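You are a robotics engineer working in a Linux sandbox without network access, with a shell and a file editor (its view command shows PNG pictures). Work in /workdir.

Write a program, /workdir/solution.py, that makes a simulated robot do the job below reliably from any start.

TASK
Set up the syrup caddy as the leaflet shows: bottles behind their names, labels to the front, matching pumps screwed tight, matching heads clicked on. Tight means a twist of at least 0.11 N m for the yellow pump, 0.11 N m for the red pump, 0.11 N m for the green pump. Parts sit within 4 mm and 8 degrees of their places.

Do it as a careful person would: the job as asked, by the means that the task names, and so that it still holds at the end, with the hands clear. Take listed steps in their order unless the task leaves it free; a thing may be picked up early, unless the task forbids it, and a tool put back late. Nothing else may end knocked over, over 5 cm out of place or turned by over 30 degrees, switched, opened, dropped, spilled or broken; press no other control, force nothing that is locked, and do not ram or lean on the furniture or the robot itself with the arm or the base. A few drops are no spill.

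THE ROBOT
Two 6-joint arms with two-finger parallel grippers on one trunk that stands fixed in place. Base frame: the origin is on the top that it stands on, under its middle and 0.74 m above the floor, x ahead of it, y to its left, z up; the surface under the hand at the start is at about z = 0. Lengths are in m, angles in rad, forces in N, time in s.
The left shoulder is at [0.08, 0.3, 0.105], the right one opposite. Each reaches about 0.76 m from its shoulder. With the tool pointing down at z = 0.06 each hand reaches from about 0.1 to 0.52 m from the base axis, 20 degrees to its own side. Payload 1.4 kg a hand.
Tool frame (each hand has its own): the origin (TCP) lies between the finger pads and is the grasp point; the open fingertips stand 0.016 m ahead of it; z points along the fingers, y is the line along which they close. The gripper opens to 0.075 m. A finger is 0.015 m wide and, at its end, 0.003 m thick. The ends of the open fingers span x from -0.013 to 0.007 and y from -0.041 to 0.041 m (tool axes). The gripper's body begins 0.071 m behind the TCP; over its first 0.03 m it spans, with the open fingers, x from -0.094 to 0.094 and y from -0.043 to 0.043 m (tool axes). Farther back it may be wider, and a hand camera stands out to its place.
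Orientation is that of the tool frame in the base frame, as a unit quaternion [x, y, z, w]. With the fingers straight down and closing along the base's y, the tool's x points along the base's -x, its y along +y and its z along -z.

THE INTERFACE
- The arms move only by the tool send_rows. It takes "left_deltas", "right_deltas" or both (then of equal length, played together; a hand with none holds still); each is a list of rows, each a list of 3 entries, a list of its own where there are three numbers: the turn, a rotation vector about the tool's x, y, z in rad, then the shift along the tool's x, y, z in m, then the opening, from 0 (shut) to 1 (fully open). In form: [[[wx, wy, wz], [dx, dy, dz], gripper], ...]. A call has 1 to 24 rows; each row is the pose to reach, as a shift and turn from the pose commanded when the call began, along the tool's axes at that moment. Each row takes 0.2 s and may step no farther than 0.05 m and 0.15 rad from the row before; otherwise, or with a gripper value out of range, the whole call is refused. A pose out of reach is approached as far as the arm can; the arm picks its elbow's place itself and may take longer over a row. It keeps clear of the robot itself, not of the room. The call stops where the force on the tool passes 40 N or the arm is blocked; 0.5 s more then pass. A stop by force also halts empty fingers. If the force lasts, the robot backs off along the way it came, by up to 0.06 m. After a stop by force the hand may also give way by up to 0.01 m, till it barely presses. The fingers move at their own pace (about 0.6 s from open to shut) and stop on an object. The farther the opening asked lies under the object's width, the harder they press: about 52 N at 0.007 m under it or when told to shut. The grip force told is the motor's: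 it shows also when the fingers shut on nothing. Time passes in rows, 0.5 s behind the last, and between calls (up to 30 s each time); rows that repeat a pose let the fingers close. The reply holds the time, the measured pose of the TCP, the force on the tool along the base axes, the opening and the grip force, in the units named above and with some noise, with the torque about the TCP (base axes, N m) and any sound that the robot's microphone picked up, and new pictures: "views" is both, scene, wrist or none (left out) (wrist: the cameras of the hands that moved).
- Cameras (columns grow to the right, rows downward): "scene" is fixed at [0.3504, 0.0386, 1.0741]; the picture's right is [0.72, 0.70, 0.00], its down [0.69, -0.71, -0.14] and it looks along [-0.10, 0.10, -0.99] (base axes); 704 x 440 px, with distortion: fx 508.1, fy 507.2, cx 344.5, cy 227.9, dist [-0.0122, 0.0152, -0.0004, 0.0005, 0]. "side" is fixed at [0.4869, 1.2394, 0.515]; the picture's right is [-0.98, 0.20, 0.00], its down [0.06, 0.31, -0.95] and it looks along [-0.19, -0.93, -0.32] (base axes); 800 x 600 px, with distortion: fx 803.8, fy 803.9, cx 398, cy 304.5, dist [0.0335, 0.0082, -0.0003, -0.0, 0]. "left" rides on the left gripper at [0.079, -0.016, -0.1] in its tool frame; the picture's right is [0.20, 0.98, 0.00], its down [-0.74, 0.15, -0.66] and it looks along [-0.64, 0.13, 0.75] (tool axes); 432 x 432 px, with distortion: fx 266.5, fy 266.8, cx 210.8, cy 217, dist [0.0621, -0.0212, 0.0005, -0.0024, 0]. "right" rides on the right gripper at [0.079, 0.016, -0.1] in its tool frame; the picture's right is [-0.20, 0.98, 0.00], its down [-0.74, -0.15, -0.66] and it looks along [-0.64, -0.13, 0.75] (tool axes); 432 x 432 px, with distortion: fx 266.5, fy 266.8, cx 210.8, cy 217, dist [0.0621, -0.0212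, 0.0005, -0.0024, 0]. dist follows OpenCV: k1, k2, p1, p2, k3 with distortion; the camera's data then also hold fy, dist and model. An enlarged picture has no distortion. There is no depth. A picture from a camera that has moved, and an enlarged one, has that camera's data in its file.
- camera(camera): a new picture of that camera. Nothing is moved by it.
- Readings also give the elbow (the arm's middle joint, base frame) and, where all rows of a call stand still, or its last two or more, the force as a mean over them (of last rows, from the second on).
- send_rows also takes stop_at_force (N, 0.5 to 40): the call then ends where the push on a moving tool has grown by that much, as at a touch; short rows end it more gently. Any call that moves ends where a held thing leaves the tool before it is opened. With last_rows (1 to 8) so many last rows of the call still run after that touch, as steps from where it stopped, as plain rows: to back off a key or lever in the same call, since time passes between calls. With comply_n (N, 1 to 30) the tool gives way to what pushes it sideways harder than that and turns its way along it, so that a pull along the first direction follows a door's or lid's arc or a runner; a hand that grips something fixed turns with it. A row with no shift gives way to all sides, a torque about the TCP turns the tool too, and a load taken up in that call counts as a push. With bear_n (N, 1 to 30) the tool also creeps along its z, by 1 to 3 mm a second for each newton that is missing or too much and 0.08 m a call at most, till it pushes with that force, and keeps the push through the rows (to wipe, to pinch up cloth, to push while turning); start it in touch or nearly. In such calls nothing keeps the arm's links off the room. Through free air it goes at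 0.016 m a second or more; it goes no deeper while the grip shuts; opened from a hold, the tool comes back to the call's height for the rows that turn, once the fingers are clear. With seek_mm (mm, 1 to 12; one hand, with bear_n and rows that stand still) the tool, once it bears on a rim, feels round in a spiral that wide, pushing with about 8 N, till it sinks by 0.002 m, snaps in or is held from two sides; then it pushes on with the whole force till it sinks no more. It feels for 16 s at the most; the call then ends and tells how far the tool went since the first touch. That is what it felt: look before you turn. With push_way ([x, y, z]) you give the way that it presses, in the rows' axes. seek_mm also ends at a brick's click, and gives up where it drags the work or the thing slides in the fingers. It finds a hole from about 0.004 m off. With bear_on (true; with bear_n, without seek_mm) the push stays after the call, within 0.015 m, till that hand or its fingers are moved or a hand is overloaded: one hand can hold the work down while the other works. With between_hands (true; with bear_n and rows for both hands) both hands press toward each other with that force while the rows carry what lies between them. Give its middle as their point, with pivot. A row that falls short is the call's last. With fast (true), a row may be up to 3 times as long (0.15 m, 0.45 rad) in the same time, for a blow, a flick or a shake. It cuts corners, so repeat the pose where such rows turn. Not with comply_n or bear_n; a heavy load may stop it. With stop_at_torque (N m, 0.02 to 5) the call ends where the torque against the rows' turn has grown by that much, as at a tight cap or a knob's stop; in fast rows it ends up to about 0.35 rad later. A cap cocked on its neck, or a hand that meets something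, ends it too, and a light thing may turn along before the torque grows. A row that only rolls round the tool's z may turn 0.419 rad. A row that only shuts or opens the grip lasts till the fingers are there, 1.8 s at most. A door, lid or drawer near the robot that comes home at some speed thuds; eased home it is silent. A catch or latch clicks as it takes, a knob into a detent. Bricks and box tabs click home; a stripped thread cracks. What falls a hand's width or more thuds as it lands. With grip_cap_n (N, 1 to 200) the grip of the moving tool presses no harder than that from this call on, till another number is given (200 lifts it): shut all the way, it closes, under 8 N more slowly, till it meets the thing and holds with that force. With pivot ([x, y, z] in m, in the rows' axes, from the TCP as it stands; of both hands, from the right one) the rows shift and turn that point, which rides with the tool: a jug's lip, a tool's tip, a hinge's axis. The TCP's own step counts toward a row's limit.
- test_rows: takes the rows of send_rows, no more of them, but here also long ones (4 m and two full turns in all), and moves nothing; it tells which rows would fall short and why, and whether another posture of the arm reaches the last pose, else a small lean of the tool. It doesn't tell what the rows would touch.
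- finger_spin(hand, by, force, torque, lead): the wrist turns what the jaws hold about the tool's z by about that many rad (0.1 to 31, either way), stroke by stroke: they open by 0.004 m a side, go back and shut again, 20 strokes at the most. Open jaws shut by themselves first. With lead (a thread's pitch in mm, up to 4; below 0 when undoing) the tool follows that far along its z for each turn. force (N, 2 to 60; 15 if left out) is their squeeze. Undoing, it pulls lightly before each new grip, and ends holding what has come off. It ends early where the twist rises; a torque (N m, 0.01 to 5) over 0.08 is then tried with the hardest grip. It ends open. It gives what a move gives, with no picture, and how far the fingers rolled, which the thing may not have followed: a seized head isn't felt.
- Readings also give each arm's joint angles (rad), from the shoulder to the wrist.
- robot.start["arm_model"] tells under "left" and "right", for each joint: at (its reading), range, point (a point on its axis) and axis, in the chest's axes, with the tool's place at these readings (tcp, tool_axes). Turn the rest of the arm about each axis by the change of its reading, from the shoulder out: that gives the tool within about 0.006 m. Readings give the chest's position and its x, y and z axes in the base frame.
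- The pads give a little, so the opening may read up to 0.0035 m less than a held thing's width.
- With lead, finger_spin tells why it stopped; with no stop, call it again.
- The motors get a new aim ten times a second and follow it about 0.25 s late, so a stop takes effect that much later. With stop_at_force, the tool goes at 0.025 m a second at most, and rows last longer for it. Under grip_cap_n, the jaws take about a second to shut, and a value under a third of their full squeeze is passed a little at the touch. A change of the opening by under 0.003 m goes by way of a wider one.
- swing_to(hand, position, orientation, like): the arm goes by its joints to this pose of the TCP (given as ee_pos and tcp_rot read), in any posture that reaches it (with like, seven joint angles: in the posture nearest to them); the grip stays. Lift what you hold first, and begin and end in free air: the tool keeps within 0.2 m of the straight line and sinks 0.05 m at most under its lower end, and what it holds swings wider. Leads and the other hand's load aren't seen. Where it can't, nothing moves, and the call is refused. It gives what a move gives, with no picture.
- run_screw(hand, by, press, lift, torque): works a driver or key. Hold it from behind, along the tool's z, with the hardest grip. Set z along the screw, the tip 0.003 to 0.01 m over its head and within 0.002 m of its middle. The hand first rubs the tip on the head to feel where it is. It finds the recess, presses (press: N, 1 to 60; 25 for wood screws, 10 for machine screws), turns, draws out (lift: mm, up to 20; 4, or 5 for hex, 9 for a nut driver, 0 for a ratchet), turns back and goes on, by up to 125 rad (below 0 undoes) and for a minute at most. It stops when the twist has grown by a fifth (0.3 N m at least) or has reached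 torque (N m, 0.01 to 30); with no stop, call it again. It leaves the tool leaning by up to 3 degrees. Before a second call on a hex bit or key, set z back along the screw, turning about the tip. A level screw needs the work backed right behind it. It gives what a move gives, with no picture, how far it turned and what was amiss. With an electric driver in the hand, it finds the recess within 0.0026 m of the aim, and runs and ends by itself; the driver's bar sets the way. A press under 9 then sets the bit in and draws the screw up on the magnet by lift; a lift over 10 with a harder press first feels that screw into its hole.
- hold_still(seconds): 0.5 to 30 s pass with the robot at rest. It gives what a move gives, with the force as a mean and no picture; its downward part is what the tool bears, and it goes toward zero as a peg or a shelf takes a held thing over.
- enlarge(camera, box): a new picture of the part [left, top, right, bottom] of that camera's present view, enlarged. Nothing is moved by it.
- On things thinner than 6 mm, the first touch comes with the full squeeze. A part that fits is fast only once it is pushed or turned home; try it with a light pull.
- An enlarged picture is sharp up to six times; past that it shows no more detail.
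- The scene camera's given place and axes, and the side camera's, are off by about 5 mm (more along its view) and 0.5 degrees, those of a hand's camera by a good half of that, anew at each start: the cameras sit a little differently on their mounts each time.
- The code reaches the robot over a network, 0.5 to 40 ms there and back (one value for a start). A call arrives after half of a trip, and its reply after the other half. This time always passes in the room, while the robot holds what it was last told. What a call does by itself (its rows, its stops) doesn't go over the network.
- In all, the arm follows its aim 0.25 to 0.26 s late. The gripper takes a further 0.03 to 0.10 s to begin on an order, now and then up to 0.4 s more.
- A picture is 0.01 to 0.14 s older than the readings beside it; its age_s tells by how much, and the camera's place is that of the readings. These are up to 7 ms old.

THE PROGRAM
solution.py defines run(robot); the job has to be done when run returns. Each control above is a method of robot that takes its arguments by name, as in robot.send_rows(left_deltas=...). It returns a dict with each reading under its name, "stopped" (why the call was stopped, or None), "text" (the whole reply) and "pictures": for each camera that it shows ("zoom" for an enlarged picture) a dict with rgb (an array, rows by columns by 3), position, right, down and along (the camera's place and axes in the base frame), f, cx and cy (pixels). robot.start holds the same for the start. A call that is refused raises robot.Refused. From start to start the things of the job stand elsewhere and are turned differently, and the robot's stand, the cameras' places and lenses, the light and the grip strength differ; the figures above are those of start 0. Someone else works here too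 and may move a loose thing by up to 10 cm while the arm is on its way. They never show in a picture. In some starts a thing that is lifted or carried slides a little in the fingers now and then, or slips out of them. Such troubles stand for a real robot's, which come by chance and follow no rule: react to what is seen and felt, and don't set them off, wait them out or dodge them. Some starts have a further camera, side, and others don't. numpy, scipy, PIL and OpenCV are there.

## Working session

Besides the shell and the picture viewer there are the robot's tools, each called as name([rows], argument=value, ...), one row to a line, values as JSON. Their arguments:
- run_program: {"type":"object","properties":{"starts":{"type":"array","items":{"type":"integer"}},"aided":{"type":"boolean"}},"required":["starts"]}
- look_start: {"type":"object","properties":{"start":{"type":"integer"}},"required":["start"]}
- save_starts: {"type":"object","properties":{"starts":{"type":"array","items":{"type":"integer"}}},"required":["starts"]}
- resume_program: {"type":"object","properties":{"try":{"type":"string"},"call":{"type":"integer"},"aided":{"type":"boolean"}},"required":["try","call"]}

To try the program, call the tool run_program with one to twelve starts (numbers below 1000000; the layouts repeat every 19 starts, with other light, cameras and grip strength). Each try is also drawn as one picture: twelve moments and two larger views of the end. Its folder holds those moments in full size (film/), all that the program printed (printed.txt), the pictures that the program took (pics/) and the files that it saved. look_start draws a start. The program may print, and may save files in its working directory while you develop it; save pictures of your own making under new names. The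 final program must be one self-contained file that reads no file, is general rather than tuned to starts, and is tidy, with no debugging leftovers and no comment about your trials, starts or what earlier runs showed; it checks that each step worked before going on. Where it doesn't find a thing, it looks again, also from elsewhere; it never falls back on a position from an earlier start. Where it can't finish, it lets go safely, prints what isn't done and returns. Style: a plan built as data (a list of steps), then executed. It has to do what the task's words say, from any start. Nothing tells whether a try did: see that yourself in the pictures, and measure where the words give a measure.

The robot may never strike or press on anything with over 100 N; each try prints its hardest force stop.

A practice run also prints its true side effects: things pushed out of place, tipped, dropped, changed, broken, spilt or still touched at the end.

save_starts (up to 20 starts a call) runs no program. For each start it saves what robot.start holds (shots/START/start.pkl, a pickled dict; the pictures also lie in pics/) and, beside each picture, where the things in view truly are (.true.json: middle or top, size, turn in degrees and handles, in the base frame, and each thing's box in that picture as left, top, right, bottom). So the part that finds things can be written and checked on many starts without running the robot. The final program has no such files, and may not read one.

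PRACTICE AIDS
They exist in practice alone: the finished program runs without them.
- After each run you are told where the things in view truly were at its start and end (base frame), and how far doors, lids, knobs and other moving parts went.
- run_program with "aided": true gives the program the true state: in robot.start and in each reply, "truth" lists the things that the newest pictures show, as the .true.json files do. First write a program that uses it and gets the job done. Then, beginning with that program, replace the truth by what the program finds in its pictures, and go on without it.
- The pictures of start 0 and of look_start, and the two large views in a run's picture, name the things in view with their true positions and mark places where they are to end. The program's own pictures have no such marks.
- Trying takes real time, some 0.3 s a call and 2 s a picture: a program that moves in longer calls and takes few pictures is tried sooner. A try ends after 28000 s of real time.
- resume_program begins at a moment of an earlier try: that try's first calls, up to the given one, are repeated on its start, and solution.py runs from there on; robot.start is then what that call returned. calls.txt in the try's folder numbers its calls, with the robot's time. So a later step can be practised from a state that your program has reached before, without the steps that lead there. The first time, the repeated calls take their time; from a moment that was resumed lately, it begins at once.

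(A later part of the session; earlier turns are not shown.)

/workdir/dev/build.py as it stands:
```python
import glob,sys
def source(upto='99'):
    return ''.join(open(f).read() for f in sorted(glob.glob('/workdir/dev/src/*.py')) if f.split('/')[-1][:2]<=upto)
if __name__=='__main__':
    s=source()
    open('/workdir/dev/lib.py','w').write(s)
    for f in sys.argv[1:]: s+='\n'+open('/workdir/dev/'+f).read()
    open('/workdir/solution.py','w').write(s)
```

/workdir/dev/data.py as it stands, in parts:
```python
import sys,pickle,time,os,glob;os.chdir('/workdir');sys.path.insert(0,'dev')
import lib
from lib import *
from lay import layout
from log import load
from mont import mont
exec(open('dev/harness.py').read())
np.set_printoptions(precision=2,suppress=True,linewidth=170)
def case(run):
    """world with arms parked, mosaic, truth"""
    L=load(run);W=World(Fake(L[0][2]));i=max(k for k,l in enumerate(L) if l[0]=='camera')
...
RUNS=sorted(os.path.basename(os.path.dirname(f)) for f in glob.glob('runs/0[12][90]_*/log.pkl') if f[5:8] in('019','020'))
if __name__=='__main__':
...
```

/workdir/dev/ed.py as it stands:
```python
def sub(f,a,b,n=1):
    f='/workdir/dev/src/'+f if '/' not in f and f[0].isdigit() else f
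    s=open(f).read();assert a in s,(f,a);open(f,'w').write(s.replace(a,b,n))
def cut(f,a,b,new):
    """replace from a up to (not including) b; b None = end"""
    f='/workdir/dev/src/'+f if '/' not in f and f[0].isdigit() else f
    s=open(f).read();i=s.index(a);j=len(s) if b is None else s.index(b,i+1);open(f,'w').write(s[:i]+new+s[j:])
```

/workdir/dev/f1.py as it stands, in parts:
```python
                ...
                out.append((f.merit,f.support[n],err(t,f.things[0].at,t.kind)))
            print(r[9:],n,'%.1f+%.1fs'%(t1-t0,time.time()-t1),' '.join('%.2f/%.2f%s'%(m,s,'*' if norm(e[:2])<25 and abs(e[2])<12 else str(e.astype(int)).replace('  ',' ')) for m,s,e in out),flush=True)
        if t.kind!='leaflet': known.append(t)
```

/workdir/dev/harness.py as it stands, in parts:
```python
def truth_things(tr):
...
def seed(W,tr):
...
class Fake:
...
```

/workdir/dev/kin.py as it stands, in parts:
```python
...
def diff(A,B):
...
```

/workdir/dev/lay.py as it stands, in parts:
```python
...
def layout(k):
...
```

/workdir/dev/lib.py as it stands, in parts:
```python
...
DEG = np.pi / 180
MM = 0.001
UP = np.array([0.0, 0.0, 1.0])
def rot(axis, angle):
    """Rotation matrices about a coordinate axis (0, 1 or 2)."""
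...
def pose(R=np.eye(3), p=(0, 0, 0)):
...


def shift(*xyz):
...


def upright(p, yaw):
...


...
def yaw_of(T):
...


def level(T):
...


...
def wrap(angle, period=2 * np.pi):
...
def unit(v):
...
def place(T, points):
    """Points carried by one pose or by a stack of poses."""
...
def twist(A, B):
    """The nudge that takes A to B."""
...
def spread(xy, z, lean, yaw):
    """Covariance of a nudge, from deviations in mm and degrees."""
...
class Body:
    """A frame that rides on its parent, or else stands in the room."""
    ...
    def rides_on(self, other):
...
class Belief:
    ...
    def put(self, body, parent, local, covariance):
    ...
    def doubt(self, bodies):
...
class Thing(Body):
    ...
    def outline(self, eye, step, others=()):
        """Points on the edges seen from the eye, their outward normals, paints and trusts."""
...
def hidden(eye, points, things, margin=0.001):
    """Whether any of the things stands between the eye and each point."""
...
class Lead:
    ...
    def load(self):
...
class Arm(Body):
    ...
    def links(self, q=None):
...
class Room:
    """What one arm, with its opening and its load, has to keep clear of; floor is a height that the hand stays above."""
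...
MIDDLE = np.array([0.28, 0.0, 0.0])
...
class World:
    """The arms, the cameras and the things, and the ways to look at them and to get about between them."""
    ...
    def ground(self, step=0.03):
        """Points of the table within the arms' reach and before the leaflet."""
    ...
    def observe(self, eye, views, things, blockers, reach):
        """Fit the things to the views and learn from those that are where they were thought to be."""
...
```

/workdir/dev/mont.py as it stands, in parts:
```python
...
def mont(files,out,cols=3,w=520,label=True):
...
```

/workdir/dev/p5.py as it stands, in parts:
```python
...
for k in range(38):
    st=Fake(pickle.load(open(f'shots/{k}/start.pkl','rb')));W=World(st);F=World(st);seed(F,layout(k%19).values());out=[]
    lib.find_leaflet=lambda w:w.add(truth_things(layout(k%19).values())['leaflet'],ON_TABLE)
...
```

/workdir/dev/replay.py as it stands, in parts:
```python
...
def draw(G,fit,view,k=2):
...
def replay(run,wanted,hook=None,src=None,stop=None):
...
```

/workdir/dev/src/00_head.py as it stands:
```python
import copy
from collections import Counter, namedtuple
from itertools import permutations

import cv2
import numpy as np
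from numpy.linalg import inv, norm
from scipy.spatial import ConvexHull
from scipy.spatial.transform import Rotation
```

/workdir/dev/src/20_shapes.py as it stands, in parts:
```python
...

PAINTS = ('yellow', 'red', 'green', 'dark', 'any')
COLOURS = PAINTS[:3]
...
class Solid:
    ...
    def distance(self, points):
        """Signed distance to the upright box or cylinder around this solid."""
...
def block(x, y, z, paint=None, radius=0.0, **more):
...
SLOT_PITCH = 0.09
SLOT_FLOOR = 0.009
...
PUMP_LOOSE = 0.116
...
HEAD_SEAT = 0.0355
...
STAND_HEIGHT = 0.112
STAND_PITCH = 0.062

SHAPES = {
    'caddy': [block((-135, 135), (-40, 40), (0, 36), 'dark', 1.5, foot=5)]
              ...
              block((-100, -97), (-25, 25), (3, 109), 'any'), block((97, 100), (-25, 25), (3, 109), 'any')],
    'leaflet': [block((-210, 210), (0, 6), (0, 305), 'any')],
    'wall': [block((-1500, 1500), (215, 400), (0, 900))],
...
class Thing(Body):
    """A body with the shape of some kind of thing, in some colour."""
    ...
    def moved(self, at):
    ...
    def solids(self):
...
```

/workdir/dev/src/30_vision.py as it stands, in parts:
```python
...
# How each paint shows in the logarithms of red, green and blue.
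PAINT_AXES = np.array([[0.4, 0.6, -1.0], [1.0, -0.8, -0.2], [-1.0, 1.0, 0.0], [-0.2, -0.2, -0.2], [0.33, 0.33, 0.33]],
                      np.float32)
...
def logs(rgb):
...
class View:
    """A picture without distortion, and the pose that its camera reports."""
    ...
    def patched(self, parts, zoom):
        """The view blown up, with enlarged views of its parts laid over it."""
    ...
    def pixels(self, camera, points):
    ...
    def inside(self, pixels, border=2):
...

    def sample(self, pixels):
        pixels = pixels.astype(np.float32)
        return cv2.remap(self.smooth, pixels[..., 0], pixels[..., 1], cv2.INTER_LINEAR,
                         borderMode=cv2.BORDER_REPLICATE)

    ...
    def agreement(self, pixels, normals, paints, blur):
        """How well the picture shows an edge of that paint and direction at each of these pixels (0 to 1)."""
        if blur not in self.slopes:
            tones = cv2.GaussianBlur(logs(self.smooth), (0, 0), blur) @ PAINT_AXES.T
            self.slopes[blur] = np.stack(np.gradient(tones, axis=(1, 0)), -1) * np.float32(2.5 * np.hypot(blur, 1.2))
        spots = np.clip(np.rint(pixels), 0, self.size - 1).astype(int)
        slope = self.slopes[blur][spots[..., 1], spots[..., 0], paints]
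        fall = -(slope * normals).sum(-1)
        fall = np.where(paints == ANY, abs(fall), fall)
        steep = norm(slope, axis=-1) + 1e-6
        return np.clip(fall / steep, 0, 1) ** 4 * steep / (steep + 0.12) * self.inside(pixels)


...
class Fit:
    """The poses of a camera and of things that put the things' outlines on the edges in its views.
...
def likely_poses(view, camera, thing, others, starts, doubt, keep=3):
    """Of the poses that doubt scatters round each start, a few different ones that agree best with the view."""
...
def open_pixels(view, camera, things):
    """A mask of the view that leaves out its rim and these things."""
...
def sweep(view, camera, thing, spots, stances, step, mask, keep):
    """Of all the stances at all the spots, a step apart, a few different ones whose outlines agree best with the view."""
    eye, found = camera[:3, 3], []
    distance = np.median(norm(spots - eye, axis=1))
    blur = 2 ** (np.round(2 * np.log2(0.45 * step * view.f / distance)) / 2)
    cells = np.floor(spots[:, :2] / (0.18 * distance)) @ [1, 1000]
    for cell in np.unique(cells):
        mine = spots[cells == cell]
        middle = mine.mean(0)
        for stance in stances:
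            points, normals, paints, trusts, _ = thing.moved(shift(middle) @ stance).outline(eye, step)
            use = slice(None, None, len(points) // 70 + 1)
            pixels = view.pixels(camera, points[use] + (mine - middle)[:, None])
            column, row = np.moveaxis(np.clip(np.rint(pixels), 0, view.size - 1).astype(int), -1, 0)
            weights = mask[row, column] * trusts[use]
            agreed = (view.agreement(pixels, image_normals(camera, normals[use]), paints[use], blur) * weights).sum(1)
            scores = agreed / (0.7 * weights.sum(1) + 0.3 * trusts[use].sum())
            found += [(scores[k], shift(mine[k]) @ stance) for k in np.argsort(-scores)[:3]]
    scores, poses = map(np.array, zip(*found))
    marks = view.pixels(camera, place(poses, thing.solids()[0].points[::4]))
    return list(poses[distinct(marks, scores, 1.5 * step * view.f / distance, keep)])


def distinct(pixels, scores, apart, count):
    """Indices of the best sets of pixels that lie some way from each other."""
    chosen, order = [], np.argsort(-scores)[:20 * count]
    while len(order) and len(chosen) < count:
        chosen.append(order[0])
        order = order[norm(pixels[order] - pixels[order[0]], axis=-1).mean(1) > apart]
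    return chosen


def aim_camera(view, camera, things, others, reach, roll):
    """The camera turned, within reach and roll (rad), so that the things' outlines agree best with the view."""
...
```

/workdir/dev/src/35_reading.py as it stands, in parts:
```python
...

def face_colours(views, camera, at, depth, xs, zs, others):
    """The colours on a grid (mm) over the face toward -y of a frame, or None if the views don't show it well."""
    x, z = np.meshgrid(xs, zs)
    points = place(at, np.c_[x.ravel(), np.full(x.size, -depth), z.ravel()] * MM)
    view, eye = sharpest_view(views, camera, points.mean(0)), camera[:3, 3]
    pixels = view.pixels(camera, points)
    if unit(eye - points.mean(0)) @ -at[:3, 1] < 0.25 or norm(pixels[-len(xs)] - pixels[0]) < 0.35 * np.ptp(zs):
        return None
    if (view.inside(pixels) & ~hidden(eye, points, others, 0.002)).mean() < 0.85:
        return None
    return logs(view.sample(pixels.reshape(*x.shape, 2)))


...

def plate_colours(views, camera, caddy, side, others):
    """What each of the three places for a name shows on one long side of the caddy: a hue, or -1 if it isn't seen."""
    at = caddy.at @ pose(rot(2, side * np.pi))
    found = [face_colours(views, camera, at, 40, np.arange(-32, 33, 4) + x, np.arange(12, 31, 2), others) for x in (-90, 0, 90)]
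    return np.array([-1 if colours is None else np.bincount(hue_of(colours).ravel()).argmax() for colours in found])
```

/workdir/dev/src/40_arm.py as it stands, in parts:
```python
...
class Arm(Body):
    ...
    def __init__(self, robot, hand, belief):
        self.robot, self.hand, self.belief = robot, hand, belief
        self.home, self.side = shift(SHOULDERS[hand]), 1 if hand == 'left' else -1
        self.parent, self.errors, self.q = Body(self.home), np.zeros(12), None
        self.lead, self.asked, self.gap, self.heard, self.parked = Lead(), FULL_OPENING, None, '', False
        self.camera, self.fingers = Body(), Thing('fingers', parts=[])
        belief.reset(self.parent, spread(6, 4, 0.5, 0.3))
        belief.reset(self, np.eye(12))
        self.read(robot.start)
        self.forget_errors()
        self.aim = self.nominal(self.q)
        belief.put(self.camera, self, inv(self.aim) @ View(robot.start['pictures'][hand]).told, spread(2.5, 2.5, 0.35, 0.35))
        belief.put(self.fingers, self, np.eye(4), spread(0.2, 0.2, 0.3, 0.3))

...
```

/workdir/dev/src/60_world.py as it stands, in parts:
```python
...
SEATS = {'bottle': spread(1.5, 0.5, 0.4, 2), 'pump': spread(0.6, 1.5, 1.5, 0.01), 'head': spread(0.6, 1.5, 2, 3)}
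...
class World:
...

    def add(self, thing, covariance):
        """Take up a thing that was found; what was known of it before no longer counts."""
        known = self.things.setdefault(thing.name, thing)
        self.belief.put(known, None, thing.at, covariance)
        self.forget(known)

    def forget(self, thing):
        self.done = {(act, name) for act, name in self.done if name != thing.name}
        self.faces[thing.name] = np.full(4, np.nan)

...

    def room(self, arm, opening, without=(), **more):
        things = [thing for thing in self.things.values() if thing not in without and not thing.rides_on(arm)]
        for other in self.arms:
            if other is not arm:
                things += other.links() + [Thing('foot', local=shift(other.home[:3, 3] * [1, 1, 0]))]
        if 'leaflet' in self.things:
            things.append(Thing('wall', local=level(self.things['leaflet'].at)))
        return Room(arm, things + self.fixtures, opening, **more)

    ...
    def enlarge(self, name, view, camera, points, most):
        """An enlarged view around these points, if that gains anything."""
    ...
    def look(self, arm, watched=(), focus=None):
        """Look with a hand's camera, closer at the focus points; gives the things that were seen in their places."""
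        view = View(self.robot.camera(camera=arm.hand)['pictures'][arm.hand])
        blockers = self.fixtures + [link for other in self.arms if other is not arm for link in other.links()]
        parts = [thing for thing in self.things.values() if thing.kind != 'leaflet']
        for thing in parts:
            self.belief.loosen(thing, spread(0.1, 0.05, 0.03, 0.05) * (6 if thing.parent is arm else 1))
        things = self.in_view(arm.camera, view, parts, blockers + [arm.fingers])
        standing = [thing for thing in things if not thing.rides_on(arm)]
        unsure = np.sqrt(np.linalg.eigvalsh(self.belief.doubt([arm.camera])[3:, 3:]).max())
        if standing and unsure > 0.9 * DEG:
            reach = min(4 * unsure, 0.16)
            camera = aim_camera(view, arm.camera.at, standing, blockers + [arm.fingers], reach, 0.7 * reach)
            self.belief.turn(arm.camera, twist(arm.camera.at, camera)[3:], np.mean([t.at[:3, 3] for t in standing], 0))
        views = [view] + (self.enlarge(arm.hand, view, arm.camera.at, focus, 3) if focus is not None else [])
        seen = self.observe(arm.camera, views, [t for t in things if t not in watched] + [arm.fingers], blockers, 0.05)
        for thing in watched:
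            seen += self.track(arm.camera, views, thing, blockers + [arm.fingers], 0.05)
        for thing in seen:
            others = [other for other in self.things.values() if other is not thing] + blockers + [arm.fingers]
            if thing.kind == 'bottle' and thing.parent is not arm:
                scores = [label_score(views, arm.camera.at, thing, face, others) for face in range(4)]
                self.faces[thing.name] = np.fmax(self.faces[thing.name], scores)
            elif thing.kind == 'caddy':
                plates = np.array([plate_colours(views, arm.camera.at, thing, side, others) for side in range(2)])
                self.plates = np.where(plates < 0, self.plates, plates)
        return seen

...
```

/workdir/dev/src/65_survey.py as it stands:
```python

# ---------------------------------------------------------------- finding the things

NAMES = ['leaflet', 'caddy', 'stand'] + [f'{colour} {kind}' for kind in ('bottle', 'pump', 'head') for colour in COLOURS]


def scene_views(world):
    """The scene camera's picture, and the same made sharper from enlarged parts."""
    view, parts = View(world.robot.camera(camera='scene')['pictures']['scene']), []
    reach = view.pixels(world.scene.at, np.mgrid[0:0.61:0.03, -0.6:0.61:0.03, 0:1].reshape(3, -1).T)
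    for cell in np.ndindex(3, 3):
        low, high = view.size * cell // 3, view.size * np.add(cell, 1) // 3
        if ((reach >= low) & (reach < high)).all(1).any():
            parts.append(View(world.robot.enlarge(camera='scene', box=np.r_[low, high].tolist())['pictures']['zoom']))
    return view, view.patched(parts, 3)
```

```bash
cd /workdir/dev; cat > e.py <<'EOF'
from ed import *
sub('20_shapes.py',"PAINTS = ('yellow', 'red', 'green', 'dark', 'any')","PAINTS = ('yellow', 'red', 'green', 'dark', 'white', 'any')")
sub('20_shapes.py',"'leaflet': [block((-210, 210), (0, 6), (0, 305), 'any')]","'leaflet': [block((-210, 210), (0, 1), (0, 305), 'white'), block((-215, 215), (-6, 10), (0, 310))]")
cut('30_vision.py',"PAINT_AXES =","ANY =","""PAINT_AXES = np.array([[0.4, 0.6, -1.0], [1.0, -0.8, -0.2], [-1.0, 1.0, 0.0], [-0.2, -0.2, -0.2], [-1.3, 0.1, 1.5],
                       [0.33, 0.33, 0.33]], np.float32)
""")
sub('30_vision.py',"1.5 * step * view.f / distance, keep","2.5 * step * view.f / distance, keep")
sub('30_vision.py',"""            column, row = np.moveaxis(np.clip(np.rint(pixels), 0, view.size - 1).astype(int), -1, 0)
            weights = mask[row, column] * trusts[use]
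""","""            weights = mask[view.nearest(pixels)] * trusts[use]
""")
sub('30_vision.py',"""        spots = np.clip(np.rint(pixels), 0, self.size - 1).astype(int)
        slope = self.slopes[blur][spots[..., 1], spots[..., 0], paints]
""","""        slope = self.slopes[blur][(*self.nearest(pixels), paints)]
""")
sub('30_vision.py',"""    def sample(self""","""    def nearest(self, pixels):
        column, row = np.moveaxis(np.clip(np.rint(pixels), 0, self.size - 1).astype(int), -1, 0)
        return row, column

    def sample(self""")
sub('30_vision.py',"""def distinct(""",'''def sweep_print(view, camera, spots, stances, mask, keep):
    """Like sweep, for the leaflet: the poses in which its face covers most fine print and least plain ground."""
    grey = logs(view.smooth).mean(2)
    busy = cv2.blur((abs(grey - cv2.GaussianBlur(grey, (0, 0), 2.5)) > 0.03).astype(np.float32), (7, 7))
    busy = (np.minimum(busy / 0.3, 1) - 0.4) * mask
    face = np.mgrid[-0.195:0.2:0.03, 0:1, 0.015:0.3:0.03].reshape(3, -1).T
    poses = pose(p=spots)[:, None] @ stances
    poses = poses[(poses[..., :3, 1] * unit(spots)[:, None]).sum(-1) > 0]
    scores = np.concatenate([busy[view.nearest(view.pixels(camera, place(some, face)))].sum(1) for some in np.array_split(poses, 20)])
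    best = np.argsort(-scores)[:20 * keep]
    return list(poses[best[distinct(place(poses[best], face), scores[best], 0.03, keep)]])


def distinct(''')
EOF
python3 e.py; python3 build.py; cat > f2.py <<'EOF'
from data import *
def err(T,at): return np.r_[(inv(level(T.at))@at)[:2,3]*1000,wrap(yaw_of(at)-yaw_of(T.at))/DEG].round()
S=[(k,pickle.load(open(f'shots/{k}/start.pkl','rb'))) for k in range(38)]+[(int(r[9:]),load(r)[0][2]) for r in RUNS]
for k,st in S[int(sys.argv[1])::2]:
    W=World(Fake(st));v=W.overview;t=truth_things(layout(k%19).values())['leaflet'];links=[l for a in W.arms for l in a.links()]+W.fixtures+[Thing('foot',local=shift(a.home[:3,3]*[1,1,0])) for a in W.arms]
    t0=time.time();st=upright(np.zeros(3),np.arange(0,360,6)*DEG)@pose(rot(0,-30*DEG))
    c=sweep_print(v,W.scene.at,W.ground(.02),st,open_pixels(v,W.scene.at,links),6);t1=time.time();out=[]
    D=spread(18,.2,.2,4)
    for at in likely_poses(v,W.scene.at,t.moved(c[0]),links,c,D,5):
        D2=np.zeros((12,12));D2[:6,:6]=W.belief.doubt([W.scene]);D2[6:,6:]=D
        f=Fit([v],W.scene.at,[t.moved(at)],D2,links,3.5/v.f)
        out.append((f.merit,f.support[t.name],err(t,f.things[0].at)))
    out.sort(key=lambda o:-o[0])
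    print(k,'%.1f+%.1fs'%(t1-t0,time.time()-t1),err(t,c[0]),' '.join('%.2f/%.2f%s'%(m,s,str(e.astype(int)).replace('  ',' ')) for m,s,e in out[:3]),flush=True)
EOF
(python3 f2.py 0 > /tmp/a.txt &  python3 f2.py 1 > /tmp/b.txt; wait); cat /tmp/a.txt /tmp/b.txt | sort -n
```

```text
0 0.5+0.4s [211. -98.  81.] 0.77/0.62[13 -2 0] 0.77/0.62[13 -3 0] 0.77/0.64[11 -1 0]
1 0.5+0.3s [-25.  31.  -3.] 1.00/1.00[1 1 0] 0.99/1.00[ 0 -2 1] 0.99/1.00[ 3 -4 1]
2 0.5+0.3s [-20. -23.  -8.] 0.93/0.93[-5 -3 0] 0.92/0.91[-5 -6 0] 0.92/0.91[-4 -6 0]
3 0.4+0.4s [21.  6.  1.] 0.93/0.91[ -4 -10  0] 0.93/0.91[ -1 -11 -1] 0.93/0.91[ 3 -15 -1]
4 0.5+0.3s [29. 12.  6.] 0.74/0.62[2 1 1] 0.74/0.62[3 2 0] 0.73/0.62[2 3 0]
5 0.5+0.3s [-26.  10.  -2.] 0.97/0.98[ -2 -12 -1] 0.97/0.97[ -7 -11  0] 0.96/0.97[ -5 -12 -1]
6 0.5+0.4s [-23.  13.   1.] 0.99/0.99[ 9 -14  0] 0.99/0.99[ 7 -15  0] 0.99/0.99[ 11 -16  0]
7 0.4+0.3s [31. 17. -0.] 0.99/0.99[ 7 -6 0] 0.98/0.99[ 8 -8 0] 0.95/0.99[ 2 -9 0]
8 0.5+0.3s [43.  8.  5.] 0.65/0.58[ 8 -2 0] 0.64/0.58[10 -1 1] 0.64/0.58[13 -5 1]
9 0.4+0.3s [25. 16.  0.] 0.99/1.00[ -4 -10  0] 0.92/1.00[ -2 -10  1] 0.83/0.81[6 7 1]
10 0.5+0.3s [-33.  -3.  -5.] 0.76/0.60[ 0 -10  0] 0.76/0.60[ 2 -12  0] 0.75/0.60[ 0 -9 0]
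11 0.5+0.3s [-33.  14.  -1.] 0.96/0.99[ -6 -11  0] 0.87/0.94[ -5 -10  0] 0.82/0.86[ -4 -11  1]
12 0.5+0.4s [26. 61. 96.] 0.40/0.41[ 63  1 115] 0.37/0.36[ -7 22 107] 0.37/0.36[ 65 -3 114]
13 0.5+0.4s [-23.   7.  -8.] 0.98/0.98[8 3 0] 0.98/0.98[5 2 0] 0.85/0.82[-12 28 -1]
14 0.4+0.3s [6. 7. 2.] 0.87/0.89[-6 -8 0] 0.83/0.89[-7 -9 0] 0.78/0.76[-11 -8  1]
15 0.4+0.3s [ 1. -3. -1.] 0.94/0.95[ -9 -21  0] 0.94/0.95[-12 -18  1] 0.94/0.95[-10 -19  0]
16 0.5+0.4s [ 8. 15. -1.] 1.00/1.00[ 7 -12  0] 1.00/1.00[ 3 -12  0] 1.00/1.00[ 6 -12  0]
17 0.5+0.3s [-2.  2. -7.] 0.99/1.00[-11 -9  0] 0.99/0.99[-6 -9 0] 0.99/0.99[ -4 -11  0]
18 0.5+0.3s [ 3. 21.  1.] 0.99/0.99[ 18 -13  0] 0.99/0.99[ 21 -11  0] 0.99/0.99[ 18 -14  0]
19 0.5+0.3s [-14.   6.  -3.] 0.89/0.83[-9 -8 0] 0.89/0.83[-12 -12  0] 0.89/0.83[-10 -10  0]
20 0.5+0.3s [17. 17.  3.] 0.99/0.99[ -7 -15  0] 0.99/0.99[ -3 -19  0] 0.98/0.99[ 0 -18  0]
21 0.5+0.3s [-20. -23.  -8.] 0.93/0.95[ 4 -10  0] 0.91/0.94[ 6 -8 0] 0.84/0.88[ 8 -7 1]
22 0.4+0.3s [21.  6.  1.] 0.80/0.67[ -6 -12  0] 0.80/0.66[ -5 -14  0] 0.79/0.66[ -5 -14  0]
23 0.4+0.2s [-13.  -5.   6.] 0.73/0.58[ 4 -16  1] 0.73/0.57[ 7 -13  1] 0.73/0.57[ 1 -17  1]
24 0.4+0.3s [-26.  10.  -2.] 0.95/0.95[-6 -8 -1] 0.94/0.94[ -9 -10  0] 0.94/0.94[-7 -9 -1]
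25 0.4+0.4s [ 22. -26.   1.] 1.00/1.00[ 7 -17  0] 1.00/1.00[ 3 -16  0] 1.00/1.00[ 1 -17  0]
26 0.4+0.3s [ -9. -28.  -0.] 0.99/0.99[-3 -5 0] 0.98/0.97[ 2 -4 0] 0.98/0.97[ 4 -4 0]
27 0.4+0.3s [15. 10.  5.] 1.00/1.00[ 9 -7 0] 1.00/1.00[ 5 -6 0] 1.00/1.00[ 8 -8 0]
28 0.4+0.4s [-18.   4.   0.] 0.98/0.97[-4 -4 0] 0.98/0.98[-4 -7 0] 0.98/0.97[-1 -6 0]
29 0.5+0.3s [-18. -16.  -5.] 0.98/0.97[ 1 -22  1] 0.98/0.97[ -5 -16  1] 0.98/0.97[ -2 -11  1]
30 0.4+0.3s [-20.  -1.  -1.] 0.99/1.00[ -3 -15  0] 0.97/1.00[ -5 -15  0] 0.82/0.78[-1 14 0]
31 0.4+0.4s [51.  3. 96.] 0.40/0.42[-25 55 110] 0.40/0.39[ -6 15 110] 0.39/0.39[ 86  0 110]
32 0.5+0.4s [ 5.  8. -2.] 0.93/0.88[ 8 -2 0] 0.92/0.87[ 8 -2 0] 0.92/0.88[ 1 -13  0]
33 0.4+0.3s [  5. -22.   2.] 0.89/0.88[-12 -22  1] 0.89/0.88[ -7 -20  0] 0.88/0.88[ -8 -21  0]
34 0.4+0.3s [-29.  24.  -1.] 0.90/0.91[-8 -3 0] 0.86/0.90[-5 -3 0] 0.86/0.89[-12 -5  0]
35 0.4+0.3s [ 82.  53. 113.] 0.99/0.99[ -9 -13  0] 0.99/0.99[-7 -9 0] 0.99/0.99[ -4 -15  0]
36 0.4+0.3s [27.  3.  5.] 0.82/0.68[10 -6 -1] 0.82/0.68[ 9 -6 -1] 0.81/0.69[ 2 -11  0]
37 0.4+0.4s [-11.   7.   1.] 0.97/0.97[ 5 -4 -1] 0.97/0.96[ 4 -9 -1] 0.97/0.96[ 2 -10 -1]
38 0.4+0.3s [27. 25.  3.] 1.00/1.00[ 3 -6 0] 1.00/1.00[ 5 -4 0] 1.00/1.00[ 4 -9 0]
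39 0.4+0.3s [-11.  17.   3.] 0.89/0.99[-7 -4 0] 0.87/0.99[-5 -3 0] 0.83/0.96[-5 -2 0]
40 0.5+0.3s [-20.   6.  -2.] 0.93/0.93[ 5 -16  0] 0.92/0.93[ 6 -20  0] 0.89/0.92[ 9 -17  1]
41 0.5+0.4s [25. 34.  1.] 0.91/0.88[ 8 -6 0] 0.91/0.88[-3 1 0] 0.91/0.88[-5 -6 0]
42 0.4+0.4s [56. 41.  6.] 0.98/1.00[ 4 -4 0] 0.98/0.99[5 3 1] 0.97/1.00[5 2 1]
43 0.5+0.3s [-12.  -4.  -8.] 1.00/1.00[ 10 -18  0] 1.00/1.00[ 16 -15  0] 1.00/1.00[ 14 -16  0]
44 0.4+0.3s [ 5. 15.  1.] 0.99/0.99[ 5 -6 0] 0.99/0.99[ 7 -14  0] 0.99/0.99[ 8 -18 -1]
45 0.4+0.3s [18.  2. -0.] 0.92/1.00[-3 2 0] 0.90/0.98[-3 -2 1] 0.89/0.84[-5 18 0]
46 0.4+0.4s [ 13. -18.  -1.] 1.00/1.00[ 3 -14  0] 1.00/1.00[ 0 -14  0] 1.00/1.00[ -1 -14  1]
47 0.4+0.3s [-31.  19.   0.] 1.00/1.00[-10 -15  1] 1.00/1.00[ -8 -19  0] 0.99/1.00[ -7 -22  0]
48 0.5+0.4s [ -3. -29.   1.] 1.00/1.00[ 0 -17  1] 1.00/1.00[ -1 -10  1] 0.99/1.00[ 0 -15  1]
49 0.4+0.3s [-20.  -1.  -1.] 0.92/0.91[-3 -7 0] 0.92/0.90[ -2 -11  0] 0.92/0.89[ -4 -16  0]
```

```bash
cd /workdir; python3 dev/mont.py dev/m.png 2 704 shots/12/pics/000_scene.png shots/31/pics/000_scene.png shots/13/pics/000_scene.png shots/32/pics/000_scene.png
```

```text
(no output)
```

View /workdir/dev/m.png

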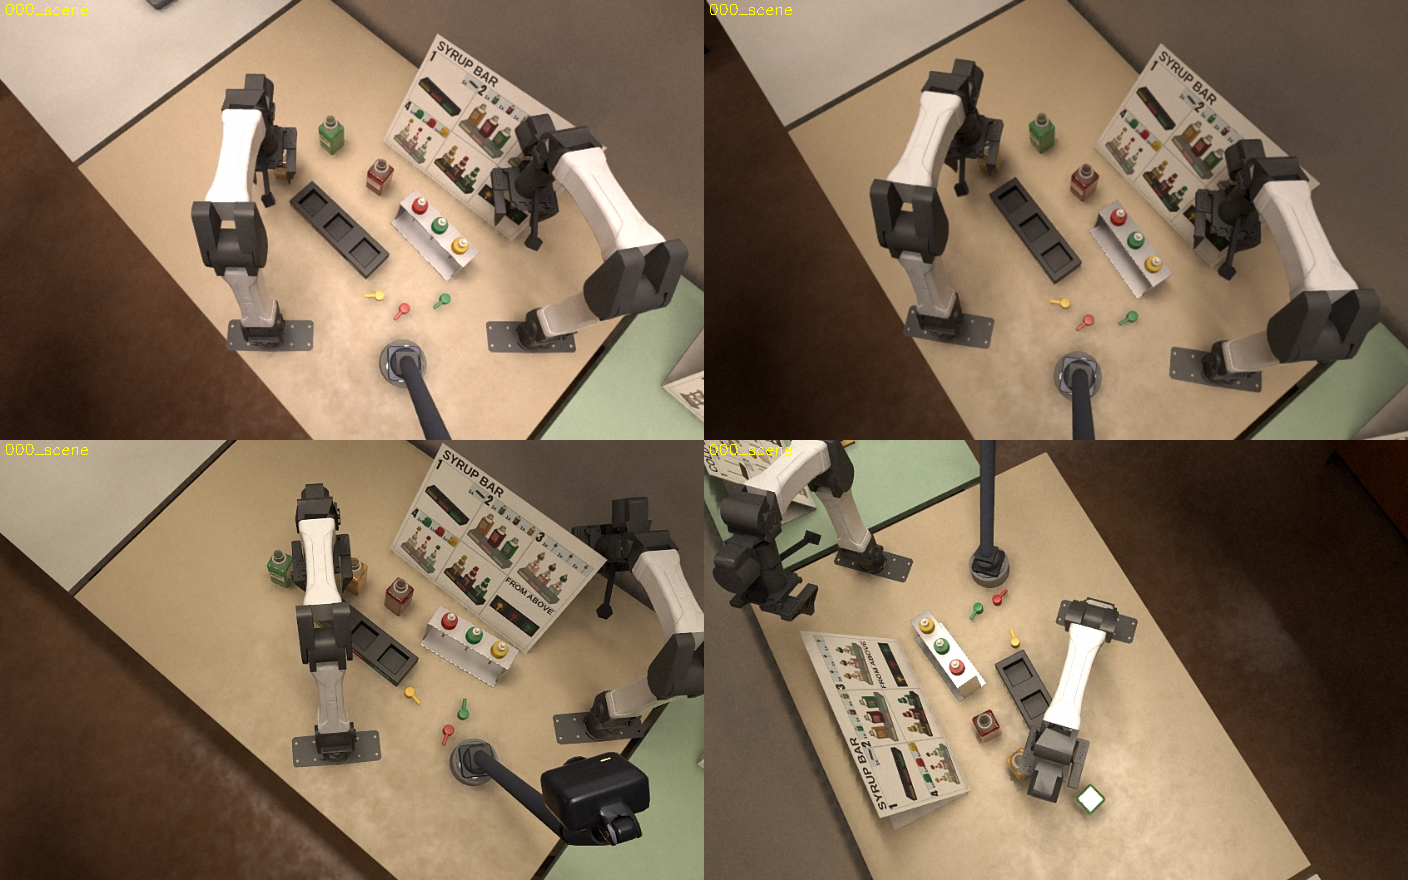

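```bash
cd /workdir/dev; cat > e.py <<'EOF'
from ed import *
sub('20_shapes.py',"[block((-210, 210), (0, 1), (0, 305), 'white'), block((-215, 215), (-6, 10), (0, 310))]","[block((-210, 210), (0, 3), (0, 305), 'white')]")
sub('30_vision.py',"busy = (np.minimum(busy / 0.3, 1) - 0.4) * mask","busy = np.where(mask, np.minimum(busy / 0.3, 1) - 0.4, 0.15)")
sub('30_vision.py',"""    best = np.argsort(-scores)[:20 * keep]
    return list(poses[best[distinct(place(poses[best], face), scores[best], 0.03, keep)]])""","""    return list(poses[distinct(place(poses, face[::9]), scores, 0.045, keep)])""")
sub('30_vision.py',"def sweep_print(view, camera, spots, stances, mask, keep):","def sweep_print(view, camera, thing, spots, stances, step, mask, keep):")
sub('30_vision.py',"face = np.mgrid[-0.195:0.2:0.03, 0:1, 0.015:0.3:0.03].reshape(3, -1).T","face = thing.parts[0].centre + thing.parts[0].half * np.mgrid[-0.93:0.93:14j, 0:1, -0.9:0.9:10j].reshape(3, -1).T")
sub('30_vision.py',"scores, 0.045, keep","scores, 2.5 * step, keep")
sub('30_vision.py',"np.argsort(-scores)[:20 * count]","np.argsort(-scores)[:40 * count]")
cut('60_world.py',"    def add(self","    def forget",'''    def add(self, thing, covariance, parent=None):
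        """Take up a thing that was found; what was known of it before no longer counts."""
        known = self.things.setdefault(thing.name, thing)
        self.belief.put(known, parent, thing.at if parent is None else inv(parent.at) @ thing.at, covariance)
        self.forget(known)
        return known

''')
sub('60_world.py',"""        things = [thing for thing in self.things.values() if thing not in without and not thing.rides_on(arm)]
        for other in self.arms:
            if other is not arm:
                things += other.links() + [Thing('foot', local=shift(other.home[:3, 3] * [1, 1, 0]))]
""","""        things = [thing for thing in self.things.values() if thing not in without and not thing.rides_on(arm)]
""")
sub('60_world.py',"return Room(arm, things + self.fixtures, opening, **more)","return Room(arm, things + self.robot_parts(arm), opening, **more)")
sub('60_world.py',"""    def room(self""",'''    def robot_parts(self, but=None):
        return self.fixtures + [part for arm in self.arms if arm is not but for part in arm.links() + [arm.foot]]

    def room(self''')
sub('60_world.py',"blockers = self.fixtures + [link for other in self.arms if other is not arm for link in other.links()]","blockers = self.robot_parts(arm)")
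sub('40_arm.py',"self.camera, self.fingers = Body(), Thing('fingers', parts=[])","self.camera, self.fingers = Body(), Thing('fingers', parts=[])\n        self.foot = Thing('foot', local=shift(self.home[:3, 3] * [1, 1, 0]))")
open('src/65_survey.py','w').write('''

# ---------------------------------------------------------------- finding the things

NAMES = ['leaflet', 'caddy', 'stand'] + [f'{colour} {kind}' for kind in ('bottle', 'pump', 'head') for colour in COLOURS]
FOUND = 0.6
# How the table is swept for a kind of thing: the step (m), the turn (degrees) and the turn after which it looks the same.
SWEEPS = {'leaflet': (0.02, 6, 360), 'caddy': (0.012, 6, 180), 'stand': (0.008, 6, 180), 'bottle': (0.008, 18, 90),
          'head': (0.005, 24, 360)}


def scene_view(world):
    """The scene camera's picture, made sharper from enlarged parts."""
    view, parts = View(world.robot.camera(camera='scene')['pictures']['scene']), []
    reach = view.pixels(world.scene.at, world.ground())
    for cell in np.ndindex(3, 3):
        low, high = view.size * cell // 3, view.size * np.add(cell, 1) // 3
        if ((reach >= low) & (reach < high)).all(1).any():
            parts.append(View(world.robot.enlarge(camera='scene', box=np.r_[low, high].tolist())['pictures']['zoom']))
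    return view.patched(parts, 3)


def perches(world, thing):
    """The places on other things where this one may be found, as those things and poses on them."""
    places = {'bottle': [('caddy', shift(x * SLOT_PITCH, 0, SLOT_FLOOR)) for x in (-1, 0, 1)],
              'pump': [('stand', shift(x * STAND_PITCH, 0, STAND_HEIGHT)) for x in (-1, 0, 1)]
              + [(f'{thing.colour} bottle', shift(0, 0, PUMP_LOOSE))],
              'head': [(f'{thing.colour} pump', upright(HEAD_SEAT * UP, yaw * DEG)) for yaw in range(0, 360, 30)]}
    return [(world.things[name], local) for name, local in places.get(thing.kind, []) if name in world.things]


def table_poses(world, view, camera, thing, blockers):
    """Rough poses on the table in which the view may show the thing, and how far they may be off."""
    step, turn, period = SWEEPS[thing.kind]
    others = [other for other in world.things.values() if other.name != thing.name and not other.rides_on(thing)]
    spots = world.ground(step)
    spots = spots[view.inside(view.pixels(camera, spots), -0.05 * view.f) & ((spots - camera[:3, 3]) @ camera[:3, 2] > 0.05)]
    for other in others:
        for solid in other.solids():
            spots = spots[solid.distance(place(inv(other.at), spots + 0.002 * UP)) > 0.005]
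    if not len(spots):
        return [], None
    stances = upright(np.zeros(3), np.arange(0, period, turn) * DEG) @ pose(rot(0, -LEAFLET_LEAN * (thing.kind == 'leaflet')))
    mask = open_pixels(view, camera, blockers + [other for other in others if other.kind != 'leaflet'])
    method = sweep_print if thing.kind == 'leaflet' else sweep
    return method(view, camera, thing, spots, stances, step, mask, 10), spread(0.8 * step / MM, 0.2, 0.2, 0.6 * turn)


def locate(world, eye, view, thing, blockers):
    """The best fit of the thing anywhere in the view, what it stands on there, and the doubt about it; or None."""
    groups = [(base, [base.at @ local], 2 * SEATS[thing.kind] + spread(0, 0, 0, 10 * (thing.kind == 'head')))
              for base, local in perches(world, thing)]
    if thing.kind in SWEEPS:
        groups.append((None, *table_poses(world, view, eye.at, thing, blockers)))
    others = [other for other in world.things.values() if other.name != thing.name and not other.rides_on(thing)] + blockers
    fits = []
    for base, starts, doubt in groups:
        for at in likely_poses(view, eye.at, thing, others, starts, doubt, min(len(starts), 6)) if starts else []:
            fine = 0.003 / norm(at[:3, 3] - eye.at[:3, 3]) + 1.5 / view.f
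            fit = Fit([view], eye.at, [thing.moved(at)], block_diag(1e-10 * np.eye(6), doubt), others, fine)
            fits.append((fit, base, doubt))
    return sorted(fits, key=lambda found: -found[0].merit)
''')
sub('20_shapes.py',"STAND_PITCH = 0.062\n","STAND_PITCH = 0.062\nLEAFLET_LEAN = 30 * DEG\n")
sub('00_head.py',"from scipy.spatial import ConvexHull","from scipy.linalg import block_diag\nfrom scipy.spatial import ConvexHull")
EOF
python3 e.py; python3 build.py; cat > f1.py <<'EOF'
from data import *
PER={'leaflet':360,'caddy':180,'stand':180,'bottle':90,'head':360,'pump':1}
def err(T,at,kind): return np.r_[(at-T.at)[:2,3]*1000,wrap(yaw_of(at)-yaw_of(T.at),PER[kind]*DEG)/DEG].round()
for r in RUNS[int(sys.argv[1])::int(sys.argv[2])]:
    W,base,view,T=case(r);s=r[9:];t0=time.time()
    for n in NAMES:
        t=Thing(*n.split()[::-1],local=np.eye(4));v=W.overview if n=='leaflet' else view
        B=W.robot_parts() if n!='leaflet' else World(W.robot).robot_parts()
        F=locate(W,W.scene,v,t,B);good=[];bad=[]
        for f,b,d in F:
            e=err(T[n],f.things[0].at,t.kind);(good if norm(e[:2])<30 and abs(e[2])<15 else bad).append((f,b,d,e))
        s+=' %s%s%2.0f/%2.0f'%(''.join(w[0] for w in n.split()),'!' if not good or bad and bad[0][0].merit>good[0][0].merit else ' ',100*good[0][0].merit if good else 0,100*bad[0][0].merit if bad else 0)
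        if good: k=W.add(good[0][0].things[0],good[0][2],good[0][1])
    print(s,'%.0fs'%(time.time()-t0),flush=True)
EOF
(python3 f1.py 0 2 > /tmp/a.txt &  python3 f1.py 1 2 > /tmp/b.txt; wait); cat /tmp/a.txt /tmp/b.txt | sort -n
```

```text
38 l 91/ 0 c 93/32 s 89/ 0 yb 88/65 rb 69/53 gb 81/52 yp!93/94 rp!95/96 gp 93/62 yh!76/100 rh 100/64 gh 100/66 26s
39 l 74/37 c 84/ 0 s 83/ 0 yb!81/83 rb 75/44 gb 85/24 yp 90/88 rp 91/82 gp 89/48 yh!66/100 rh 100/64 gh 99/15 25s
40 l 82/44 c 95/ 0 s 83/43 yb 88/79 rb 80/56 gb 85/34 yp!90/94 rp 94/79 gp 94/37 yh!68/98 rh 99/69 gh 99/64 24s
41 l 86/ 0 c 91/ 0 s 91/ 0 yb! 0/82 rb 73/24 gb 85/29 yp!93/96 rp 95/31 gp 95/24 yh!84/99 rh 100/67 gh 96/85 23s
42 l 97/ 0 c 96/ 0 s 77/ 0 yb 88/20 rb 69/52 gb 63/39 yp!77/96 rp 96/42 gp 95/26 yh!85/100 rh 100/74 gh 99/73 23s
43 l 73/44 c 87/ 0 s 83/42 yb 89/82 rb 80/66 gb 82/59 yp!89/89 rp 90/58 gp 96/23 yh! 0/99 rh 99/68 gh 99/69 21s
44 l 89/60 c 90/ 0 s 90/ 0 yb 88/75 rb 79/65 gb 74/60 yp 96/93 rp 95/48 gp 94/23 yh! 0/99 rh 99/65 gh 99/66 20s
45 l 88/ 0 c 95/83 s 82/52 yb 89/74 rb 80/43 gb 76/27 yp!90/93 rp 94/52 gp 94/33 yh!82/100 rh 100/21 gh 100/64 23s
46 l 83/ 0 c 82/ 0 s 81/ 0 yb 82/70 rb 77/18 gb 85/25 yp 90/85 rp 85/24 gp 84/33 yh!63/99 rh 100/64 gh 98/18 23s
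47 l 83/ 0 c 79/ 0 s 78/23 yb 79/76 rb 79/19 gb 76/21 yp!79/91 rp 88/26 gp 92/15 yh!79/100 rh 100/67 gh 99/25 23s
48 l 76/ 0 c 90/ 0 s 82/ 0 yb 90/78 rb 85/53 gb 80/63 yp 94/93 rp 91/38 gp 87/36 yh!78/97 rh 97/63 gh 97/58 21s
49 l 79/57 c 81/ 0 s 82/ 0 yb 88/79 rb 84/50 gb 70/32 yp!97/99 rp 97/33 gp 99/26 yh!80/99 rh 99/35 gh 99/66 21s
```

```bash
cd /workdir/dev; cat > e.py <<'EOF'
from ed import *
sub('35_reading.py',"def plate_colours",'''def body_colour(view, camera, thing, others):
    """The logarithms of a thing's colour just inside its outline."""
    points, normals, paints, *_ = thing.outline(camera[:3, 3], 0.002, others)
    pixels = view.pixels(camera, (points - 0.0025 * normals)[paints < len(COLOURS)])
    pixels = pixels[view.inside(pixels)]
    return np.median(logs(view.sample(pixels[None])[0]), 0) if len(pixels) else np.zeros(3)


def plate_colours''')
sub('65_survey.py',"for colour in COLOURS]","for colour in COLOURS[::-1]]")
EOF
python3 e.py; python3 build.py; cat > f3.py <<'EOF'
from data import *
for r in RUNS[int(sys.argv[1])::int(sys.argv[2])]:
    W,base,view,T=case(r);B=W.robot_parts();s=r[9:]
    seed(W,layout(int(s)%19).values())
    cam=aim_camera(base,W.scene.at,[W.things['caddy'],W.things['stand']]+[t for t in W.things.values() if t.kind in('bottle','pump')],B,.03,.02)
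    W.belief.turn(W.scene,twist(W.scene.at,cam)[3:],MIDDLE)
    W.observe(W.scene,[view],[t for t in W.things.values() if t.kind!='leaflet'],B,.006)
    px=view.pixels(W.scene.at,W.ground());tab=np.median(logs(view.sample(px[None])[0]),0);s+=' T%s'%(-np.diff(tab)*100).round().astype(int)
    for c in COLOURS:
        s+=' |'
        for k in('bottle','pump','head'):
            t=W.things[f'{c} {k}'];h=body_colour(view,W.scene.at,t,B+[o for o in W.things.values() if o is not t]);s+=' %3.0f,%3.0f'%tuple(-np.diff(h)*100)
    print(s,flush=True)
EOF
(python3 f3.py 0 2 > /tmp/a.txt &  python3 f3.py 1 2 > /tmp/b.txt; wait); cat /tmp/a.txt /tmp/b.txt | sort -n
```

```text
38 T[17 25] |  28, 43  22, 89   9, 65 |  27, 28  86, 15  86, 16 |  -1, 44 -44, 45 -38, 42
39 T[14 17] |  27, 42  21, 84  20, 74 |  22, 20  88,  9  68,  6 | -17, 37 -50, 40 -40, 34
40 T[14 21] |  26, 48  20, 87  16, 66 |  34, 23 100, 13  83, 11 |  -5, 41 -53, 45 -47, 42
41 T[18 22] |  27, 60  22, 75  23, 70 |  51, 16  63, 12  87, 13 | -46, 62 -25, 35 -50, 44
42 T[20 23] |  31, 49  26, 91  27, 88 |  38, 22  70, 13 113, 20 | -19, 51 -33, 41 -55, 50
43 T[14 23] |  22, 50  20, 86  -0, -0 |  24, 26  90, 14  93, 14 | -12, 49 -51, 46 -53, 47
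44 T[19 22] |  28, 45  25, 84  -0, -0 |  29, 26  94, 14  85, 13 |   8, 38 -44, 44 -53, 49
45 T[15 21] |  26, 41  23, 99  23, 86 |  36, 22  91, 10  88, 13 | -12, 39 -51, 43 -65, 50
46 T[14 23] |  27, 49  21, 82  19, 66 |  24, 25  79, 10  71, 12 | -19, 45 -44, 40 -23, 27
47 T[15 19] |  23, 43  21, 88  18, 73 |  47, 14  85, 10  77, 10 |  -4, 43 -51, 43 -33, 33
48 T[18 25] |  29, 55  25, 89  24, 68 |  36, 25 109, 15  76, 11 | -10, 39 -53, 47 -49, 46
49 T[14 16] |  24, 40  21, 60  14, 49 |  64, 11  48,  3  57,  4 |   2, 34 -27, 26 -33, 29
```

```bash
cd /workdir/dev; cat > e.py <<'EOF'
from ed import *
cut('35_reading.py',"def body_colour","def plate_colours",'''def has_colour(view, camera, thing, others, table):
    """Whether the thing's own colour, rather than another or the table's, lies just inside its outline."""
    points, normals, paints, *_ = thing.outline(camera[:3, 3], 0.002, others)
    pixels = view.pixels(camera, (points - 0.0025 * normals)[paints < len(COLOURS)])
    pixels = pixels[view.inside(pixels)]
    if not len(pixels):
        return False
    tints = (np.diff(table) - np.diff(logs(view.sample(pixels[None])[0]))) @ TINTS.T
    shares = np.bincount(tints.argmax(1), tints.max(1) > 0.17, len(COLOURS)) / len(pixels)
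    return COLOURS[shares.argmax()] == thing.colour and shares.max() > 0.25


''')
sub('35_reading.py',"\n\n\ndef face_colours","\nTINTS = np.array([[0.15, 0.99], [0.98, -0.17], [-0.93, 0.37]])\n\n\ndef face_colours")
sub('65_survey.py',"""            fits.append((fit, base, doubt))
""","""            if not thing.colour or has_colour(view, eye.at, fit.things[0], others, table):
                fits.append((fit, base, doubt))
""")
sub('65_survey.py',"""    fits = []
""","""    ground = view.pixels(eye.at, world.ground()[~hidden(eye.at[:3, 3], world.ground(), others)])
    table, fits = np.median(logs(view.smooth[view.nearest(ground[view.inside(ground)])]), 0), []
""")
sub('../dev/f1.py' if 0 else '/workdir/dev/f1.py',"        if good: k=","""        if n=='yellow head' and good: IM.append(crop(good[0][0],v))
        if good: k=""")
sub('/workdir/dev/f1.py',"for r in RUNS","""import replay;IM=[]
def crop(f,v):
    c=v.pixels(f.camera,f.things[0].at[:3,3]).astype(int)*4;return replay.draw(None,[f],v,4)[max(c[1]-240,0):c[1]+240,max(c[0]-240,0):c[0]+240]
for r in RUNS""")
open('/workdir/dev/f1.py','a').write("mont(IM,'dev/m%s.png'%sys.argv[1],3,480)\n")
EOF
python3 e.py; python3 build.py; (python3 f1.py 0 2 > /tmp/a.txt &  python3 f1.py 1 2 > /tmp/b.txt; wait); cat /tmp/a.txt /tmp/b.txt | sort -n
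```

```text
39 l 74/37 c 84/ 0 s 83/ 0 gb 85/ 0 rb 73/ 0 yb 81/ 0 gp 89/15 rp 91/ 0 yp 90/28 gh 99/68 rh 100/68 yh 66/50 24s
41 l 86/ 0 c 91/ 0 s 91/ 0 gb 85/ 0 rb 73/ 0 yb 60/43 gp 95/24 rp 95/ 0 yp 93/30 gh 96/85 rh 100/67 yh 84/63 23s
43 l 73/44 c 87/ 0 s 83/42 gb 82/59 rb 81/ 0 yb 89/61 gp 96/ 0 rp 90/ 0 yp 89/41 gh 99/67 rh 99/68 yh! 0/32 20s
45 l 88/ 0 c 95/83 s 82/52 gb 77/51 rb 79/ 0 yb 86/ 0 gp 94/25 rp 94/ 0 yp 90/41 gh 100/64 rh 100/66 yh 84/68 22s
47 l 83/ 0 c 79/ 0 s 78/23 gb 76/ 0 rb 78/ 0 yb 80/57 gp 92/ 0 rp 88/ 0 yp 79/28 gh 99/18 rh 100/19 yh 79/48 22s
49 l 79/57 c 81/ 0 s 82/ 0 gb 70/ 0 rb 84/ 0 yb 88/ 0 gp 99/26 rp 97/30 yp 97/35 gh 99/66 rh 99/35 yh 80/69 23s
```

View /workdir/dev/m0.png

```text
The path /workdir/dev/m0.png does not exist. Please provide a valid path.
```

```bash
cd /workdir/dev; python3 f1.py 0 2 2>&1 | tail -8
```

```text
38 l 91/ 0 c 93/32 s 89/ 0 gb 81/52 rb 69/ 0 yb 88/ 0 gp 93/ 0 rp 95/ 0 yp 93/ 0 gh 100/66 rh 100/64 yh 73/63 22s
40 l 82/44 c 95/ 0 s 83/43 gb 87/ 0 rb 80/ 0 yb 88/58 gp 94/ 0 rp 94/ 0 yp 90/ 0 gh 99/64 rh 99/69 yh 68/52 23s
42 l 97/ 0 c 96/ 0 s 77/ 0 gb 63/ 0 rb 70/ 0 yb 88/ 0 gp 95/25 rp 96/36 yp 77/ 0 gh 99/73 rh 100/74 yh 85/67 22s
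44 l 89/60 c 90/ 0 s 90/ 0 gb 74/48 rb 78/ 0 yb 88/53 gp 94/ 0 rp 95/ 0 yp 96/41 gh 99/66 rh 99/65 yh! 0/32 18s
46 l 83/ 0 c 82/ 0 s 81/ 0 gb 85/ 0 rb 77/ 0 yb 82/ 0 gp 84/ 0 rp 85/ 0 yp 90/30 gh 98/18 rh 100/65 yh 63/47 21s
48 l 76/ 0 c 90/ 0 s 82/ 0 gb 80/63 rb 84/ 0 yb 90/64 gp 87/ 0 rp 91/ 0 yp 94/ 0 gh 97/19 rh 97/60 yh 78/62 22s
```

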